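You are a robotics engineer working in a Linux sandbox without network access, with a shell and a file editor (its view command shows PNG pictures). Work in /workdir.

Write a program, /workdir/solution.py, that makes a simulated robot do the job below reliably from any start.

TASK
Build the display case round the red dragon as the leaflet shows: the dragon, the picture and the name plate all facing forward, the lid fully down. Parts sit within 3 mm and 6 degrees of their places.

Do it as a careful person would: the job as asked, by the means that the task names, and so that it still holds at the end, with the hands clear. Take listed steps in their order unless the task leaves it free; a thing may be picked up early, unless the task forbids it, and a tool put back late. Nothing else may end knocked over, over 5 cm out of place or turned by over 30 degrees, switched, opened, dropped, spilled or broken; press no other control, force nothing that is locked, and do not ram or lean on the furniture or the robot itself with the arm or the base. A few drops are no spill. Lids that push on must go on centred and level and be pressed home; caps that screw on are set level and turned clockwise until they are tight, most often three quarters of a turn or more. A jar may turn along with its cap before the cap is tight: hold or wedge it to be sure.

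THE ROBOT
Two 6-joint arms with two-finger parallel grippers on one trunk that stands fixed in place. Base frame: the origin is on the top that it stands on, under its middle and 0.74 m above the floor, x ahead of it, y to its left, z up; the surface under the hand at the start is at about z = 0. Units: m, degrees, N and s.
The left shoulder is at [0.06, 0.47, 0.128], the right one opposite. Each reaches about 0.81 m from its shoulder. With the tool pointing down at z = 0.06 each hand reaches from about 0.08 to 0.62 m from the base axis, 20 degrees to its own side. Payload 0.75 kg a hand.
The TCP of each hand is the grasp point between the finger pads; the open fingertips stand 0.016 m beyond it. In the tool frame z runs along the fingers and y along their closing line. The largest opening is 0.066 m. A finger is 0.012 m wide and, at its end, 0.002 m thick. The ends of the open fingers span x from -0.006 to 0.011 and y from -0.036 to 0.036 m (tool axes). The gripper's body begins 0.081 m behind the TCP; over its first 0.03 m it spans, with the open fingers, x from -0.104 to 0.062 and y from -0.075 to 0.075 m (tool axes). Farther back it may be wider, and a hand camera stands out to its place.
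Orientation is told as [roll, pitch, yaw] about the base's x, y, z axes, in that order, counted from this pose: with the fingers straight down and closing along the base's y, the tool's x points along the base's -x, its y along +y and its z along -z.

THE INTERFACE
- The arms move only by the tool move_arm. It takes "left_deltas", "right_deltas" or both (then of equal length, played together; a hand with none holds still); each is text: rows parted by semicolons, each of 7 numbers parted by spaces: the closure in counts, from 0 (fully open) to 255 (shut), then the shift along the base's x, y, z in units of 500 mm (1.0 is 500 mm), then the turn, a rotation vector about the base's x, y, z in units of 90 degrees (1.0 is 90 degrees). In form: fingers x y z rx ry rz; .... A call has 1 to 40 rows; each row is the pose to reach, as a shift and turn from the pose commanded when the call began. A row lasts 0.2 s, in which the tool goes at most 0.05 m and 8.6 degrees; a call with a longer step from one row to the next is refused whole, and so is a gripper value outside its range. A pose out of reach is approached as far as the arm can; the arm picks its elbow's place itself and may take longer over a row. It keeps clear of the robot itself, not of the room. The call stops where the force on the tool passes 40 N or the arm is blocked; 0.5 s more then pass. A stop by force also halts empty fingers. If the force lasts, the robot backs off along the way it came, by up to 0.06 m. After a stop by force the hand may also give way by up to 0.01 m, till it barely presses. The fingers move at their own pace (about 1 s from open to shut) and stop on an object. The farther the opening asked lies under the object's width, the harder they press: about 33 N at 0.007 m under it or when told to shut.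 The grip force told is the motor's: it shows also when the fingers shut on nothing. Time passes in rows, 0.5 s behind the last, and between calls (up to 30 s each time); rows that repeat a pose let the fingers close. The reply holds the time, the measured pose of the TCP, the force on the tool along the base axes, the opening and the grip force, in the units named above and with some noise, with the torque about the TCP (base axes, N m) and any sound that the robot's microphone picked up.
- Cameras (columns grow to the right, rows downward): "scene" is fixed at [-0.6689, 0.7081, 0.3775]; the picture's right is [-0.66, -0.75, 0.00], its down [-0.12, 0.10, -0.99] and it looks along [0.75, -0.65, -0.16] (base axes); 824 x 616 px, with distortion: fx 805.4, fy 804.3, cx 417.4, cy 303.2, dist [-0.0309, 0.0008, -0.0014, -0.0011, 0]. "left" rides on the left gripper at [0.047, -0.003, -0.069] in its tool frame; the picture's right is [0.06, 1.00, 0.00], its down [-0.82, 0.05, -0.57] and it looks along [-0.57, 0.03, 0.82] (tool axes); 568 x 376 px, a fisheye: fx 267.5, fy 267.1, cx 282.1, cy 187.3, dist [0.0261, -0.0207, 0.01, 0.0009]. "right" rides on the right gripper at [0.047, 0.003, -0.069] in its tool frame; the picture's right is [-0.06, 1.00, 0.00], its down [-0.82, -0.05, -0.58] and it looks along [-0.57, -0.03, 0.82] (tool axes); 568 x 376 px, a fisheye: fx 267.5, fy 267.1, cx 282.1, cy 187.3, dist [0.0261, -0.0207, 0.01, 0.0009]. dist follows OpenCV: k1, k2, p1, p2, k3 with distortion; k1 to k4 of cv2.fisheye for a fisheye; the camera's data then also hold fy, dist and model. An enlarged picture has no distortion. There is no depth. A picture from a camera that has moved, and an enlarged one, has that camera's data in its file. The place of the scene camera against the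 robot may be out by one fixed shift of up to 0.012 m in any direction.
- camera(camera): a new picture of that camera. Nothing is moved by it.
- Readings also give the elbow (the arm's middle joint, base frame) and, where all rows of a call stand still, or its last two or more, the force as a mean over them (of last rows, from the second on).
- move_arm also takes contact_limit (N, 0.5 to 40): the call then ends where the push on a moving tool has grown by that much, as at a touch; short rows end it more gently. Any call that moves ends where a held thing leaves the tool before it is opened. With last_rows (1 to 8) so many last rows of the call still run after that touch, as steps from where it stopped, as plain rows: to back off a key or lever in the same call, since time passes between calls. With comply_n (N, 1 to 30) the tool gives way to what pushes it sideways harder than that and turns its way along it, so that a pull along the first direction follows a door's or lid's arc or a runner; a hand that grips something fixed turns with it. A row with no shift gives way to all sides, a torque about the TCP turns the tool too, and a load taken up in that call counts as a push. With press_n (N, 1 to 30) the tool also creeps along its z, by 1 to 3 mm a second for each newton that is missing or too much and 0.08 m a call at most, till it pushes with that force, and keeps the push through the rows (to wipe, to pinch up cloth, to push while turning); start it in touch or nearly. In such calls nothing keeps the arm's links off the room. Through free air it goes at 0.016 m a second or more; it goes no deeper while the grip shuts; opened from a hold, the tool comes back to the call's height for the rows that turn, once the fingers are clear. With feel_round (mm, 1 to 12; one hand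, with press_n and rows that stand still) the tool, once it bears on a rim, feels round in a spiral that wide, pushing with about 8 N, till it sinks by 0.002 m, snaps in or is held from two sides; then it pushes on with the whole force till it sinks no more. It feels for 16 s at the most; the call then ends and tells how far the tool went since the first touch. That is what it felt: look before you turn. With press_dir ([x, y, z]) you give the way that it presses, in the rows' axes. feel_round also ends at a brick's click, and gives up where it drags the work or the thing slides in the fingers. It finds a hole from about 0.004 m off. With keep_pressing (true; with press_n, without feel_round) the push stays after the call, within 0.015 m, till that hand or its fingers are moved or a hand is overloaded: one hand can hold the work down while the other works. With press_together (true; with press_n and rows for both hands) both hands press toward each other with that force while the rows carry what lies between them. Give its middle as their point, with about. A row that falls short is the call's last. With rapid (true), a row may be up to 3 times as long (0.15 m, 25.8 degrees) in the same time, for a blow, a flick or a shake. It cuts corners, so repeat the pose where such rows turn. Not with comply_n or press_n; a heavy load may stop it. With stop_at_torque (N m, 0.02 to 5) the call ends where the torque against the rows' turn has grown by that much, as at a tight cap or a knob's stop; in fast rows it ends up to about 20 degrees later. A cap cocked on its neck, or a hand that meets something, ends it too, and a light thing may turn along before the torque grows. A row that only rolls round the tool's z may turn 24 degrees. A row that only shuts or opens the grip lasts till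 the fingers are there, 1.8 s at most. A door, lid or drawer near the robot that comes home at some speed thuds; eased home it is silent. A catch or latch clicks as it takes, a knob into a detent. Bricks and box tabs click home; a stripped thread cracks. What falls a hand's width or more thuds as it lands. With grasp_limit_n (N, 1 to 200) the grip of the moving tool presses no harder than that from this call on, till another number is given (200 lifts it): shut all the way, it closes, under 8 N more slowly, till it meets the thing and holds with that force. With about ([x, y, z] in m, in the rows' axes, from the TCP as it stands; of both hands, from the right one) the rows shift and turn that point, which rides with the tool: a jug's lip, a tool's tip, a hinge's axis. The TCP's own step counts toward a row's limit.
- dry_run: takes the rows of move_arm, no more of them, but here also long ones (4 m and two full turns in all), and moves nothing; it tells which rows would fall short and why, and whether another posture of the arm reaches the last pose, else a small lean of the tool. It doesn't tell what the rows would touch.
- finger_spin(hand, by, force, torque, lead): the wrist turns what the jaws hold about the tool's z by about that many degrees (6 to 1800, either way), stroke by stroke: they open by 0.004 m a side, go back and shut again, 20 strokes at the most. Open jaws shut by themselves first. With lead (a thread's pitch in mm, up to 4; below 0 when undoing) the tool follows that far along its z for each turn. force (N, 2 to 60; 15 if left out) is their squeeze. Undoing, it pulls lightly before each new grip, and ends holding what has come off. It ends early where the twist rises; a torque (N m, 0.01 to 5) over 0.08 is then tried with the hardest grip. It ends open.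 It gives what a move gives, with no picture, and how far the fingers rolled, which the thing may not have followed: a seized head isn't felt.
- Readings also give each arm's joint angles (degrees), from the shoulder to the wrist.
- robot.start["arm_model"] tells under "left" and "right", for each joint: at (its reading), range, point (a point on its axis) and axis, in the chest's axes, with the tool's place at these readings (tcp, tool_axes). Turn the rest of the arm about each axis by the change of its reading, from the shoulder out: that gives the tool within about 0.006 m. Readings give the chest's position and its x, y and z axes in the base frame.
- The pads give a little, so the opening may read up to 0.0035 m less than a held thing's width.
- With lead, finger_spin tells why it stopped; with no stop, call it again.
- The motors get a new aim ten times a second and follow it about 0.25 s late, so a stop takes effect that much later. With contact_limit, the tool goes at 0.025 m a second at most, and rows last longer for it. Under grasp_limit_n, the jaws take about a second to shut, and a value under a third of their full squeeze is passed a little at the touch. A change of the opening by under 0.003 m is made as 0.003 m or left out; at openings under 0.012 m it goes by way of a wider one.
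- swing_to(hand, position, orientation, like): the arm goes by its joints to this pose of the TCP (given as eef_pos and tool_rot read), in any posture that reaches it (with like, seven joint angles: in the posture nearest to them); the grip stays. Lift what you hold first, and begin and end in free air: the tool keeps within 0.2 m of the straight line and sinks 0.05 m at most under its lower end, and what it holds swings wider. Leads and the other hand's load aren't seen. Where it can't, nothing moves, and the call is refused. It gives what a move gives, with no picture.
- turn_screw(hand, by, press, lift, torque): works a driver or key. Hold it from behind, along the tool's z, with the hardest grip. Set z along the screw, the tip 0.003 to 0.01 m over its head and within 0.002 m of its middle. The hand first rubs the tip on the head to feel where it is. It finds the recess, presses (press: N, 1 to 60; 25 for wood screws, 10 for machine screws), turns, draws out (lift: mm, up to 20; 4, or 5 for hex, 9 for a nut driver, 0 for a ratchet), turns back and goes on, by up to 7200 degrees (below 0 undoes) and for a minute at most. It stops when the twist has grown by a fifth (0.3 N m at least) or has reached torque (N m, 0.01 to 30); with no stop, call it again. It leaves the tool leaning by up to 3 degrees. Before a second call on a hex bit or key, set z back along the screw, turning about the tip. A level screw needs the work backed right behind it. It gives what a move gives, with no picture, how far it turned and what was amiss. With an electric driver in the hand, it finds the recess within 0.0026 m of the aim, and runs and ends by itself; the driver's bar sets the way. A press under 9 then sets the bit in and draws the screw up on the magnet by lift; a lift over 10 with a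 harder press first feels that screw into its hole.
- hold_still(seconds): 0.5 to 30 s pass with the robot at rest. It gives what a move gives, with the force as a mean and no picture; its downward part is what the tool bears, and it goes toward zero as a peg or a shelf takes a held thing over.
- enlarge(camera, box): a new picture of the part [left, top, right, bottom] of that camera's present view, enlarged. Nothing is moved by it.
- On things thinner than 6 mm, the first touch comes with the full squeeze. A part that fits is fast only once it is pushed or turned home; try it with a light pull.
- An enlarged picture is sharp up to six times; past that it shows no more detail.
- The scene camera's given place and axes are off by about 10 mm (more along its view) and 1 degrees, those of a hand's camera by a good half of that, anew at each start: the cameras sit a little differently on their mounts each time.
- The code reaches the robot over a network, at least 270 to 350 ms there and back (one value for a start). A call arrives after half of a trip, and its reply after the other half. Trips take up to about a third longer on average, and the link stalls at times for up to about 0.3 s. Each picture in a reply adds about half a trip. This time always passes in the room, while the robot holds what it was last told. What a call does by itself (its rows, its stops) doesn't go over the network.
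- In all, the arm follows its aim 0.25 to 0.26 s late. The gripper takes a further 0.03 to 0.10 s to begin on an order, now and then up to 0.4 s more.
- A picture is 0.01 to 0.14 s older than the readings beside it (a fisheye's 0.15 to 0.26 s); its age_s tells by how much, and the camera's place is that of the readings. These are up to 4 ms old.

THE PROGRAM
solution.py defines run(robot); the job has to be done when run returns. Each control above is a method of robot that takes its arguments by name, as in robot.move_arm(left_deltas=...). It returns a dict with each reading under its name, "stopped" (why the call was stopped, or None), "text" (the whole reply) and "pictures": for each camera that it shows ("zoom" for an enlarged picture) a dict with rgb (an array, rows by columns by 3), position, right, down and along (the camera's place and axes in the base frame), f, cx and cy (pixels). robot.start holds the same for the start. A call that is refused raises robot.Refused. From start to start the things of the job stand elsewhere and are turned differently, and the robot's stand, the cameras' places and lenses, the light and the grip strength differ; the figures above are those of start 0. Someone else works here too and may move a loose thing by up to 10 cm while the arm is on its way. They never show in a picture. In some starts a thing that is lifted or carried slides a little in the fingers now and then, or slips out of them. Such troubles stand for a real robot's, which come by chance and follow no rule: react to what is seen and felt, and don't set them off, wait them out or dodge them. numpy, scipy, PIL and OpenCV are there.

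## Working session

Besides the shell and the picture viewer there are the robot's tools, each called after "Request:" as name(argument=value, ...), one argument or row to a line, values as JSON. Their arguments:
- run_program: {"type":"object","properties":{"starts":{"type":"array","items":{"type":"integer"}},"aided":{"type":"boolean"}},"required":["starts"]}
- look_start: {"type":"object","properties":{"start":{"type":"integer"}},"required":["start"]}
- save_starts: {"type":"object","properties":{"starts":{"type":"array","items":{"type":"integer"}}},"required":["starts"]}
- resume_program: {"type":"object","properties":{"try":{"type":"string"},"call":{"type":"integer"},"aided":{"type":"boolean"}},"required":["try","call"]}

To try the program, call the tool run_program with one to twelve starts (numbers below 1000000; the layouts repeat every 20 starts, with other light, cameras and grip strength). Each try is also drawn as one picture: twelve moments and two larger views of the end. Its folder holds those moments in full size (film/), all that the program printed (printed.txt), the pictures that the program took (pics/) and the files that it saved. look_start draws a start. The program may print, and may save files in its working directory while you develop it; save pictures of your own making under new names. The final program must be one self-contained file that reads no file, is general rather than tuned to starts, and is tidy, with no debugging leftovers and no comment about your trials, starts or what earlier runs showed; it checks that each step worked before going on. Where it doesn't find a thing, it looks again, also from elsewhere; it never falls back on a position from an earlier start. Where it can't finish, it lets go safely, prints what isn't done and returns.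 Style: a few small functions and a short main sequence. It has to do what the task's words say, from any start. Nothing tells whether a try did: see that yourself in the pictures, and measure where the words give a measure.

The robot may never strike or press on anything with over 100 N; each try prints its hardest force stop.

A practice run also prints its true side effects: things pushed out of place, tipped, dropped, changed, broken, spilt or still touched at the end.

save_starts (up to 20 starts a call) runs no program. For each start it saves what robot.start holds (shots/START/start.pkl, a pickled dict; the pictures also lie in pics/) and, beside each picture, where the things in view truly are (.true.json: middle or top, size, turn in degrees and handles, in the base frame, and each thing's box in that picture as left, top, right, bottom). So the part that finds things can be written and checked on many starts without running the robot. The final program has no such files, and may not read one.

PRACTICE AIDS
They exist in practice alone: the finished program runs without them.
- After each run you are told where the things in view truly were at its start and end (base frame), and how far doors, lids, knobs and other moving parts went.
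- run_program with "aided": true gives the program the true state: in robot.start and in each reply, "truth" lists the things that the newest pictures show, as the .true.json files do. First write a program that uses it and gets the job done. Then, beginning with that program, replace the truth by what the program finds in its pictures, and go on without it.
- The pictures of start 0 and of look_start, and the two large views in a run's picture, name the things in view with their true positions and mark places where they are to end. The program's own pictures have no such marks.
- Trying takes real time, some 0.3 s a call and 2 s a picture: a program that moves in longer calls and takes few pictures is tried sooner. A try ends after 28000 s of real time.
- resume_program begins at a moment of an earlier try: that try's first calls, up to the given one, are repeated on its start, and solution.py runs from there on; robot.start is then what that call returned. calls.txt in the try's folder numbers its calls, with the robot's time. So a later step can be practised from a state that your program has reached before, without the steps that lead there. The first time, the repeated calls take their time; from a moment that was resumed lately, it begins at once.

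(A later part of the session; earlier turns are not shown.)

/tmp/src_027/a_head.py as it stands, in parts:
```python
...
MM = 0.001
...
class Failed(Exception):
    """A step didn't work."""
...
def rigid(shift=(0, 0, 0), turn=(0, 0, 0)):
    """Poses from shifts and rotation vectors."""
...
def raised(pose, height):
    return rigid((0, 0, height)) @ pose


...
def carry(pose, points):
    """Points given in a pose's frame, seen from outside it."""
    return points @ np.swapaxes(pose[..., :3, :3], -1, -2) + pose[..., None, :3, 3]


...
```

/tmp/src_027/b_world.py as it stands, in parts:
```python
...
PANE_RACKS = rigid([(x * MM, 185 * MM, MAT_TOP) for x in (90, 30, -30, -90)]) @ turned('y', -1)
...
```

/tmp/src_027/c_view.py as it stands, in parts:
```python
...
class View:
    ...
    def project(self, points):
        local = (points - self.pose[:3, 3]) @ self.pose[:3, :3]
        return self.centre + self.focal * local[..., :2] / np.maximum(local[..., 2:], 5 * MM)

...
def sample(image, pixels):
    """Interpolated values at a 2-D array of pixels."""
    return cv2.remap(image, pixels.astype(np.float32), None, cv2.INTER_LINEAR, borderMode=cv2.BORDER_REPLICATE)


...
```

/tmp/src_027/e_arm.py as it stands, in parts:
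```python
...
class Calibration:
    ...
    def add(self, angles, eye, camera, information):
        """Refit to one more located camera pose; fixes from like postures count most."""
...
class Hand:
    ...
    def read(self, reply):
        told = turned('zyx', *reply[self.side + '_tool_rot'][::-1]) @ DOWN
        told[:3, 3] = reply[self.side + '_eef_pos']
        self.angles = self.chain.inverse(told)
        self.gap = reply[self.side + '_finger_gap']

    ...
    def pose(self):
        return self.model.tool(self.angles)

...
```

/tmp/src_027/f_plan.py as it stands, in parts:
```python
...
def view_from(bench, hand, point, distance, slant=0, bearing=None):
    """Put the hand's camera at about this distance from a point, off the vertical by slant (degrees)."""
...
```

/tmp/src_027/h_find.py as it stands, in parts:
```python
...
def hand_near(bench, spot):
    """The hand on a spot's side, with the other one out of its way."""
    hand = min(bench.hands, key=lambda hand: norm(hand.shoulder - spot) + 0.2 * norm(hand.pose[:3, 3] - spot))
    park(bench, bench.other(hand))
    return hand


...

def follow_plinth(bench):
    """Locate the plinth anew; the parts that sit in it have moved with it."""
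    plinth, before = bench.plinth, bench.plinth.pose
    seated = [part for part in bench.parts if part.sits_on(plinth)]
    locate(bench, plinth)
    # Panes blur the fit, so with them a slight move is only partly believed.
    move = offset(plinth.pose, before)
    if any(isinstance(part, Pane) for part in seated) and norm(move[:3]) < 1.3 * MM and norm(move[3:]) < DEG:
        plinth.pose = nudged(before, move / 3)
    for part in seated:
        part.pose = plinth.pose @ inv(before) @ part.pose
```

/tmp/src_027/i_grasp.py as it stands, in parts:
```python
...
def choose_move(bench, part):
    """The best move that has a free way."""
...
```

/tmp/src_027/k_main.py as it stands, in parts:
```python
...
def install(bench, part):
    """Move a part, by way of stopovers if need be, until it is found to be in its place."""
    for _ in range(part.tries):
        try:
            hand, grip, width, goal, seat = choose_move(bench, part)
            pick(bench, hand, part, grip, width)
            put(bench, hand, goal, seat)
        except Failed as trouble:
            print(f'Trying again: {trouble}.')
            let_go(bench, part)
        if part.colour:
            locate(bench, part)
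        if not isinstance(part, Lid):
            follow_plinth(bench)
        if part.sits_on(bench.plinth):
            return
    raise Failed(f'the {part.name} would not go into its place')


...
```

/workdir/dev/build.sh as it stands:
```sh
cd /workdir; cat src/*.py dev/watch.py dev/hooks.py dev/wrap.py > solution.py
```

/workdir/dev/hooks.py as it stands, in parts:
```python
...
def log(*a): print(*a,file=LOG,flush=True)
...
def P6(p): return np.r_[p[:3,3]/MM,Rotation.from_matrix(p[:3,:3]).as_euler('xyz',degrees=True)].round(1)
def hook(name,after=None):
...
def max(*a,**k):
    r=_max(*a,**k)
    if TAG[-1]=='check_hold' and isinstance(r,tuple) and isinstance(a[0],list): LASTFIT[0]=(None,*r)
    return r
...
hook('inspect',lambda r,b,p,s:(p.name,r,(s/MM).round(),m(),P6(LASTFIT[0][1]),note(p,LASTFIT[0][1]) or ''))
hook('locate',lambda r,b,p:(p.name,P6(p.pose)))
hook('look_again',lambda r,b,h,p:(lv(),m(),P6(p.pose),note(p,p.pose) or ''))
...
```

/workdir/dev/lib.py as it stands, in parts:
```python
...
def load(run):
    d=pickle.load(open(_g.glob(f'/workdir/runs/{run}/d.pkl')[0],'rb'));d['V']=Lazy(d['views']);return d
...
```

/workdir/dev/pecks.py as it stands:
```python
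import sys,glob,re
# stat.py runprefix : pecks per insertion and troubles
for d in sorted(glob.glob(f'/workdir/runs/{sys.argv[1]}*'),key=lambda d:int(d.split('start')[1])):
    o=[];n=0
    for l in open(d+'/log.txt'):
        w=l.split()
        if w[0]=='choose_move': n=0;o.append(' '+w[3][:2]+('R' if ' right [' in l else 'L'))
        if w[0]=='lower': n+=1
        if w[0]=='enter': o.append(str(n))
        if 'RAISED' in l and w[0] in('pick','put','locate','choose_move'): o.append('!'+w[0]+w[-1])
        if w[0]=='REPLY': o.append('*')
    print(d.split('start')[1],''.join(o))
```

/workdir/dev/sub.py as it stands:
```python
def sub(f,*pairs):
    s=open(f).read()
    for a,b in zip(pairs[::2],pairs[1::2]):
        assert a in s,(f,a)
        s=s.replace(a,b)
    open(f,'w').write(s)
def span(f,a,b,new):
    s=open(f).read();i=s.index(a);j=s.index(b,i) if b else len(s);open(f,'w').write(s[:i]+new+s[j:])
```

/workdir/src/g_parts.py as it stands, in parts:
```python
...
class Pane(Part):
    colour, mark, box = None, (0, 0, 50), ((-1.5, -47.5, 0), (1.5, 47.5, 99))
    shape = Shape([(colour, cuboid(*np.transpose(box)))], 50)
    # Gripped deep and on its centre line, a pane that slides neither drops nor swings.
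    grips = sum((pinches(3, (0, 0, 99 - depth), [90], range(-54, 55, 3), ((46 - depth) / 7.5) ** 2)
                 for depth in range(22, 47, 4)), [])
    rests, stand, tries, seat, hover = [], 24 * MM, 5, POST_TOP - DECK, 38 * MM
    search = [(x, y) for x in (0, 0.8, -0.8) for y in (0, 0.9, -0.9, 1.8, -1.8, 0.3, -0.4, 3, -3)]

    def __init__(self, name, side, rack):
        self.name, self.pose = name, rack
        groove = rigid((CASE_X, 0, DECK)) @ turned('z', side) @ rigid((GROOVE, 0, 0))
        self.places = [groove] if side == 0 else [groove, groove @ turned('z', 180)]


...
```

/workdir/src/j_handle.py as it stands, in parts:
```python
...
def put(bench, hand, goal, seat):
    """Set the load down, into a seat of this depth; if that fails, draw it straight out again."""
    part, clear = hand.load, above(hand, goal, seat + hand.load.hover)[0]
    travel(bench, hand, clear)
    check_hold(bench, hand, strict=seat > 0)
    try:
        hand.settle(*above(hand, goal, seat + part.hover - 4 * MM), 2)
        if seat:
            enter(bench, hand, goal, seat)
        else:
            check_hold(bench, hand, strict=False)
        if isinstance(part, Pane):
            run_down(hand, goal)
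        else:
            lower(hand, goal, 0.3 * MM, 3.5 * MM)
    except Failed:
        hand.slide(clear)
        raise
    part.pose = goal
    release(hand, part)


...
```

```bash
cd /workdir && python3 - <<'E'
exec(open('dev/sub.py').read())
sub('src/g_parts.py','''    search = [(x, y) for x in (0, 0.8, -0.8) for y in (0, 0.9, -0.9, 1.8, -1.8, 0.3, -0.4, 3, -3)]
''','''    search = [(0, 0)] + [(x * way, y * way) for x, y in ((0, 0.8), (0, 1.7), (0.8, 0.3), (0, 2.7), (-0.8, 0.5), (0, 1.2))
                         for way in (1, -1)]
''')
sub('src/h_find.py','''def follow_plinth(bench):''','''def find_in_rack(bench, pane):
    """Find how far along its rack a pane stands, by the haze between its two upright edges."""
    spot = raised(pane.pose, 50 * MM)[:3, 3]
    z, y = np.mgrid[8:96, -90:90.1:0.25] * MM
    width = 95 * 4
    for side in (180, 0):
        with contextlib.suppress(Failed):
            view = view_from(bench, hand_near(bench, spot), spot, 0.2, 42, side)
            x = np.full_like(y, 1.5 * MM * np.sign((view.pose[:3, 3] - spot) @ pane.pose[:3, 0]))
            face = sample(view.log.mean(-1), view.project(carry(pane.pose, np.stack([x, y, z], -1))))
            slope = np.median(ndimage.gaussian_filter(face, (1.5, 2.5), (0, 1)), 0)
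            edges = np.sqrt(np.maximum(slope[:-width], 0) * np.maximum(-slope[width:], 0))
            if edges.max() > 0.009:
                pane.pose = pane.pose @ rigid((0, y[0, edges.argmax() + width // 2], 0))
                return
    raise Failed(f'the {pane.name} is not in its rack')


def follow_plinth(bench):''')
sub('src/k_main.py','''        try:
            hand, grip, width, goal, seat = choose_move(bench, part)''','''        try:
            if isinstance(part, Pane):
                find_in_rack(bench, part)
            hand, grip, width, goal, seat = choose_move(bench, part)''')
sub('dev/hooks.py',"hook('locate',","hook('find_in_rack',lambda r,b,p:(p.name,P6(p.pose)))\nhook('locate',")
E
cat > /tmp/s2.py <<'E'
exec(open('/workdir/dev/lib.py').read())
V=load('028_start7')['V']
ks=[k for k in range(len(V.l))][-16:]
v=V[ks[12]];pose=PANE_RACKS[3]
z,y=np.mgrid[8:96,-90:90.1:0.25]*MM
pts=v.project(carry(pose,np.stack([0*y-.0015,y,z],-1)))
for w in ([.5,.25,.25],[1/3]*3,[1,0,0],[0,0,1]):
    face=sample(v.log@np.float32(w),pts)
    slope=np.median(ndimage.gaussian_filter(face,(1.5,2.5),(0,1)),0)
    print(w,slope[168:173]*1000,slope[548:553]*1000)
cv2.imwrite('/tmp/a.png',v.rgb[...,::-1])
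E
rm -f /tmp/a.png; python3 /tmp/s2.py
```

```text
[0.5, 0.25, 0.25] [-10.87 -12.09 -11.9  -10.55  -9.25] [13.42 18.99 23.92 26.72 27.35]
[0.3333333333333333, 0.3333333333333333, 0.3333333333333333] [-12.4  -13.71 -13.21 -11.69  -9.66] [13.9  19.24 24.01 26.63 26.94]
[1, 0, 0] [-6.76 -7.7  -7.79 -7.71 -7.41] [12.2  18.51 24.13 28.13 29.05]
[0, 0, 1] [-17.58 -18.6  -17.74 -15.11 -11.94] [15.55 21.13 25.49 27.53 26.72][ WARN:0@0.438] global loadsave.cpp:1063 imwrite_ Unsupported depth image for selected encoder is fallbacked to CV_8U.
```

View /tmp/a.png

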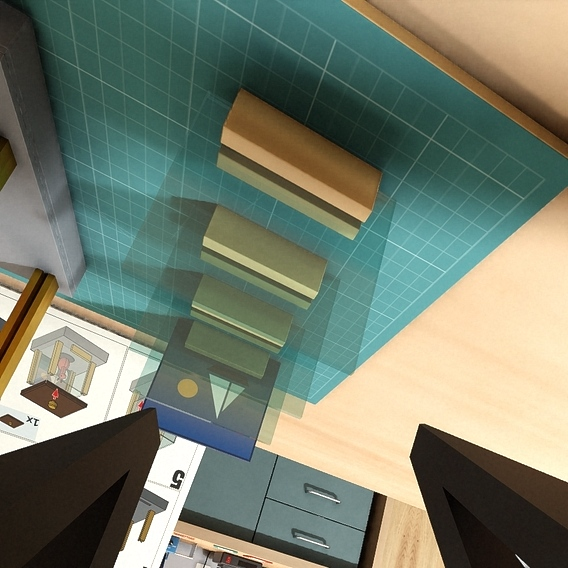

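```bash
cd /workdir && python3 - <<'E'
exec(open('dev/sub.py').read())
sub('src/h_find.py','np.maximum(slope[:-width], 0) * np.maximum(-slope[width:], 0)','np.maximum(-slope[:-width], 0) * np.maximum(slope[width:], 0)','by the haze between its two upright edges','by the dimming between its two upright edges')
E
sh dev/build.sh; python3 -c "import ast;ast.parse(open('solution.py').read())"
```

```text
(no output)
```

Request:
run_program(
  starts=[4,23,24,11,6,8,13,14],
  aided=true,
)

```text
start 4: the program ran to its end; ended at 775 s after 470 calls; force stops 0; side effects: none; picture: runs/029_start4/film.png
truly, at the start (base frame, m): dragon figurine middle [0.208, -0.172, 0.049], turned 117.0 degrees; name plate middle [0.258, -0.205, 0.02], turned -81.0 degrees; backdrop panel middle [0.429, 0.13, 0.058], turned -90.0 degrees; acrylic pane middle [0.369, 0.13, 0.058], turned -90.0 degrees; acrylic pane middle [0.309, 0.13, 0.058], turned -90.0 degrees; acrylic pane middle [0.249, 0.13, 0.058], turned -90.0 degrees; case lid middle [0.381, -0.267, 0.025], turned -171.0 degrees; case plinth middle [0.336, -0.055, 0.073], turned -90.0 degrees; work board middle [0.34, -0.055, 0.016], turned -90.0 degrees; display case leaflet middle [0.6, -0.058, 0.133], turned -90.0 degrees
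truly, at the end (base frame, m): dragon figurine middle [0.351, -0.055, 0.075], turned -90.0 degrees; name plate middle [0.274, -0.054, 0.043], turned -89.0 degrees; backdrop panel middle [0.401, -0.054, 0.088], turned -90.0 degrees; acrylic pane middle [0.35, -0.005, 0.088], turned 0.0 degrees; acrylic pane middle [0.301, -0.055, 0.088], turned 90.0 degrees; acrylic pane middle [0.351, -0.104, 0.088], turned -180.0 degrees; case lid middle [0.351, -0.054, 0.147], turned 0.0 degrees
The display case is built.

start 23: the program ran to its end; ended at 689 s after 478 calls; force stops 0; side effects: none; picture: runs/029_start23/film.png
truly, at the start (base frame, m): dragon figurine middle [0.203, -0.027, 0.049], turned 2.0 degrees; name plate middle [0.254, -0.161, 0.02], turned -117.0 degrees; backdrop panel middle [0.429, 0.18, 0.058], turned -90.0 degrees; acrylic pane middle [0.369, 0.18, 0.058], turned -90.0 degrees; acrylic pane middle [0.309, 0.18, 0.058], turned -90.0 degrees; acrylic pane middle [0.249, 0.18, 0.058], turned -90.0 degrees; case lid middle [0.395, -0.19, 0.025], turned -90.0 degrees; case plinth middle [0.336, -0.005, 0.073], turned -90.0 degrees; work board middle [0.34, -0.005, 0.016], turned -90.0 degrees; display case leaflet middle [0.6, -0.005, 0.133], turned -90.0 degrees
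truly, at the end (base frame, m): dragon figurine middle [0.351, -0.006, 0.075], turned -90.0 degrees; name plate middle [0.274, -0.005, 0.043], turned -90.0 degrees; backdrop panel middle [0.4, -0.005, 0.088], turned -90.0 degrees; acrylic pane middle [0.35, 0.045, 0.088], turned 0.0 degrees; acrylic pane middle [0.3, -0.005, 0.088], turned -90.0 degrees; acrylic pane middle [0.35, -0.055, 0.088], turned 180.0 degrees; case lid middle [0.35, -0.005, 0.147], turned 180.0 degrees
The display case is built.

start 24: the program ran to its end; ended at 825 s after 511 calls; force stops 0; side effects: none; picture: runs/029_start24/film.png
truly, at the start (base frame, m): dragon figurine middle [0.208, -0.172, 0.049], turned 117.0 degrees; name plate middle [0.258, -0.205, 0.02], turned -81.0 degrees; backdrop panel middle [0.429, 0.13, 0.058], turned -90.0 degrees; acrylic pane middle [0.369, 0.13, 0.058], turned -90.0 degrees; acrylic pane middle [0.309, 0.13, 0.058], turned -90.0 degrees; acrylic pane middle [0.249, 0.13, 0.058], turned -90.0 degrees; case lid middle [0.381, -0.267, 0.025], turned -171.0 degrees; case plinth middle [0.336, -0.055, 0.073], turned -90.0 degrees; work board middle [0.34, -0.055, 0.016], turned -90.0 degrees; display case leaflet middle [0.6, -0.057, 0.133], turned -90.0 degrees
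truly, at the end (base frame, m): dragon figurine middle [0.352, -0.056, 0.075], turned -90.0 degrees; name plate middle [0.274, -0.055, 0.043], turned -90.0 degrees; backdrop panel middle [0.4, -0.055, 0.088], turned -90.0 degrees; acrylic pane middle [0.351, -0.005, 0.088], turned 0.0 degrees; acrylic pane middle [0.301, -0.055, 0.088], turned -90.0 degrees; acrylic pane middle [0.351, -0.105, 0.088], turned 180.0 degrees; case lid middle [0.351, -0.055, 0.147], turned 90.0 degrees
The display case is built.

start 11: the program ran to its end; ended at 1005 s after 643 calls; force stops 0; side effects: none; picture: runs/029_start11/film.png
truly, at the start (base frame, m): dragon figurine middle [0.116, -0.228, 0.049], turned -46.0 degrees; name plate middle [0.081, -0.013, 0.008], turned -117.0 degrees; backdrop panel middle [0.329, 0.18, 0.058], turned -90.0 degrees; acrylic pane middle [0.269, 0.18, 0.058], turned -90.0 degrees; acrylic pane middle [0.209, 0.18, 0.058], turned -90.0 degrees; acrylic pane middle [0.149, 0.18, 0.058], turned -90.0 degrees; case lid middle [0.295, -0.19, 0.025], turned -90.0 degrees; display case leaflet middle [0.503, -0.071, 0.133], turned -89.0 degrees; case plinth middle [0.236, -0.005, 0.073], turned -90.0 degrees; work board middle [0.24, -0.005, 0.016], turned -90.0 degrees
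truly, at the end (base frame, m): dragon figurine middle [0.25, -0.005, 0.075], turned -90.0 degrees; name plate middle [0.174, -0.005, 0.043], turned -90.0 degrees; backdrop panel middle [0.3, -0.005, 0.088], turned -90.0 degrees; acrylic pane middle [0.25, 0.045, 0.088], turned 0.0 degrees; acrylic pane middle [0.2, -0.005, 0.088], turned -90.0 degrees; acrylic pane middle [0.25, -0.055, 0.088], turned 180.0 degrees; case lid middle [0.25, -0.005, 0.147], turned -180.0 degrees
The display case is built.

start 6: the program ran to its end; ended at 819 s after 544 calls; force stops 0; side effects: none; picture: runs/029_start6/film.png
truly, at the start (base frame, m): dragon figurine middle [0.077, -0.108, 0.044], turned -108.0 degrees; name plate middle [0.133, -0.176, 0.02], turned -66.0 degrees; backdrop panel middle [0.329, 0.23, 0.058], turned -90.0 degrees; acrylic pane middle [0.269, 0.23, 0.058], turned -90.0 degrees; acrylic pane middle [0.209, 0.23, 0.058], turned -90.0 degrees; acrylic pane middle [0.149, 0.23, 0.058], turned -90.0 degrees; case lid middle [0.259, -0.153, 0.025], turned -99.0 degrees; display case leaflet middle [0.505, 0.026, 0.133], turned -90.0 degrees; case plinth middle [0.236, 0.045, 0.073], turned -90.0 degrees; work board middle [0.24, 0.045, 0.016], turned -90.0 degrees
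truly, at the end (base frame, m): dragon figurine middle [0.251, 0.044, 0.075], turned -91.0 degrees; name plate middle [0.174, 0.046, 0.043], turned -90.0 degrees; backdrop panel middle [0.3, 0.045, 0.088], turned -90.0 degrees; acrylic pane middle [0.25, 0.096, 0.088], turned -180.0 degrees; acrylic pane middle [0.201, 0.045, 0.088], turned -90.0 degrees; acrylic pane middle [0.25, -0.005, 0.088], turned 0.0 degrees; case lid middle [0.25, 0.046, 0.147], turned 90.0 degrees
Trying again: the lid is no longer where it was.
The display case is built.

start 8: the program ran to its end; ended at 773 s after 501 calls; force stops 0; side effects: none; picture: runs/029_start8/film.png
truly, at the start (base frame, m): dragon figurine middle [0.207, 0.026, 0.049], turned 119.0 degrees; name plate middle [0.201, -0.093, 0.02], turned 144.0 degrees; backdrop panel middle [0.429, 0.18, 0.058], turned -90.0 degrees; acrylic pane middle [0.369, 0.18, 0.058], turned -90.0 degrees; acrylic pane middle [0.309, 0.18, 0.058], turned -90.0 degrees; acrylic pane middle [0.249, 0.18, 0.058], turned -90.0 degrees; case lid middle [0.411, -0.184, 0.025], turned -77.0 degrees; case plinth middle [0.336, -0.005, 0.073], turned -90.0 degrees; work board middle [0.34, -0.005, 0.016], turned -90.0 degrees; display case leaflet middle [0.6, -0.005, 0.133], turned -90.0 degrees
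truly, at the end (base frame, m): dragon figurine middle [0.35, -0.006, 0.075], turned -90.0 degrees; name plate middle [0.274, -0.005, 0.043], turned -90.0 degrees; backdrop panel middle [0.4, -0.005, 0.088], turned -90.0 degrees; acrylic pane middle [0.35, 0.045, 0.088], turned -180.0 degrees; acrylic pane middle [0.3, -0.005, 0.088], turned -90.0 degrees; acrylic pane middle [0.35, -0.055, 0.088], turned -180.0 degrees; case lid middle [0.35, -0.005, 0.147], turned 90.0 degrees
The display case is built.

start 13: the program ran to its end; ended at 810 s after 550 calls; force stops 0; side effects: none; picture: runs/029_start13/film.png
truly, at the start (base frame, m): dragon figurine middle [0.119, -0.12, 0.049], turned 177.0 degrees; name plate middle [0.319, -0.27, 0.02], turned -156.0 degrees; backdrop panel middle [0.329, 0.18, 0.058], turned -90.0 degrees; acrylic pane middle [0.269, 0.18, 0.058], turned -90.0 degrees; acrylic pane middle [0.209, 0.18, 0.058], turned -90.0 degrees; acrylic pane middle [0.149, 0.18, 0.058], turned -90.0 degrees; case lid middle [0.311, -0.155, 0.025], turned -179.0 degrees; case plinth middle [0.236, -0.005, 0.073], turned -90.0 degrees; display case leaflet middle [0.501, 0.038, 0.133], turned -91.0 degrees; work board middle [0.24, -0.005, 0.016], turned -90.0 degrees
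truly, at the end (base frame, m): dragon figurine middle [0.25, -0.006, 0.075], turned -90.0 degrees; name plate middle [0.174, -0.004, 0.043], turned -90.0 degrees; backdrop panel middle [0.3, -0.005, 0.088], turned -90.0 degrees; acrylic pane middle [0.25, 0.045, 0.088], turned 180.0 degrees; acrylic pane middle [0.2, -0.005, 0.088], turned -90.0 degrees; acrylic pane middle [0.25, -0.054, 0.088], turned 180.0 degrees; case lid middle [0.249, -0.005, 0.147], turned 0.0 degrees
Trying again: the right arm was stopped: stopped in row 4 (right hand): the held thing left the tool; the commanded pose is now the measured one.
The display case is built.

start 14: the program ran to its end; ended at 717 s after 497 calls; force stops 0; side effects: none; picture: runs/029_start14/film.png
truly, at the start (base frame, m): dragon figurine middle [0.328, -0.284, 0.049], turned -107.0 degrees; name plate middle [0.134, -0.223, 0.02], turned -150.0 degrees; backdrop panel middle [0.329, 0.18, 0.058], turned -90.0 degrees; acrylic pane middle [0.269, 0.18, 0.058], turned -90.0 degrees; acrylic pane middle [0.209, 0.18, 0.058], turned -90.0 degrees; acrylic pane middle [0.149, 0.18, 0.058], turned -90.0 degrees; case lid middle [0.271, -0.165, 0.025], turned 88.0 degrees; display case leaflet middle [0.505, 0.043, 0.133], turned -89.0 degrees; case plinth middle [0.236, -0.005, 0.073], turned -90.0 degrees; work board middle [0.24, -0.005, 0.016], turned -90.0 degrees
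truly, at the end (base frame, m): dragon figurine middle [0.251, -0.006, 0.075], turned -90.0 degrees; name plate middle [0.174, -0.005, 0.043], turned -89.0 degrees; backdrop panel middle [0.301, -0.005, 0.088], turned -90.0 degrees; acrylic pane middle [0.25, 0.045, 0.088], turned -180.0 degrees; acrylic pane middle [0.201, -0.005, 0.088], turned -90.0 degrees; acrylic pane middle [0.25, -0.055, 0.088], turned -180.0 degrees; case lid middle [0.25, -0.005, 0.147], turned 0.0 degrees
Trying again: the right arm was stopped: stopped in row 1 (right hand): the held thing left the tool; the commanded pose is now the measured one.
The display case is built.
```

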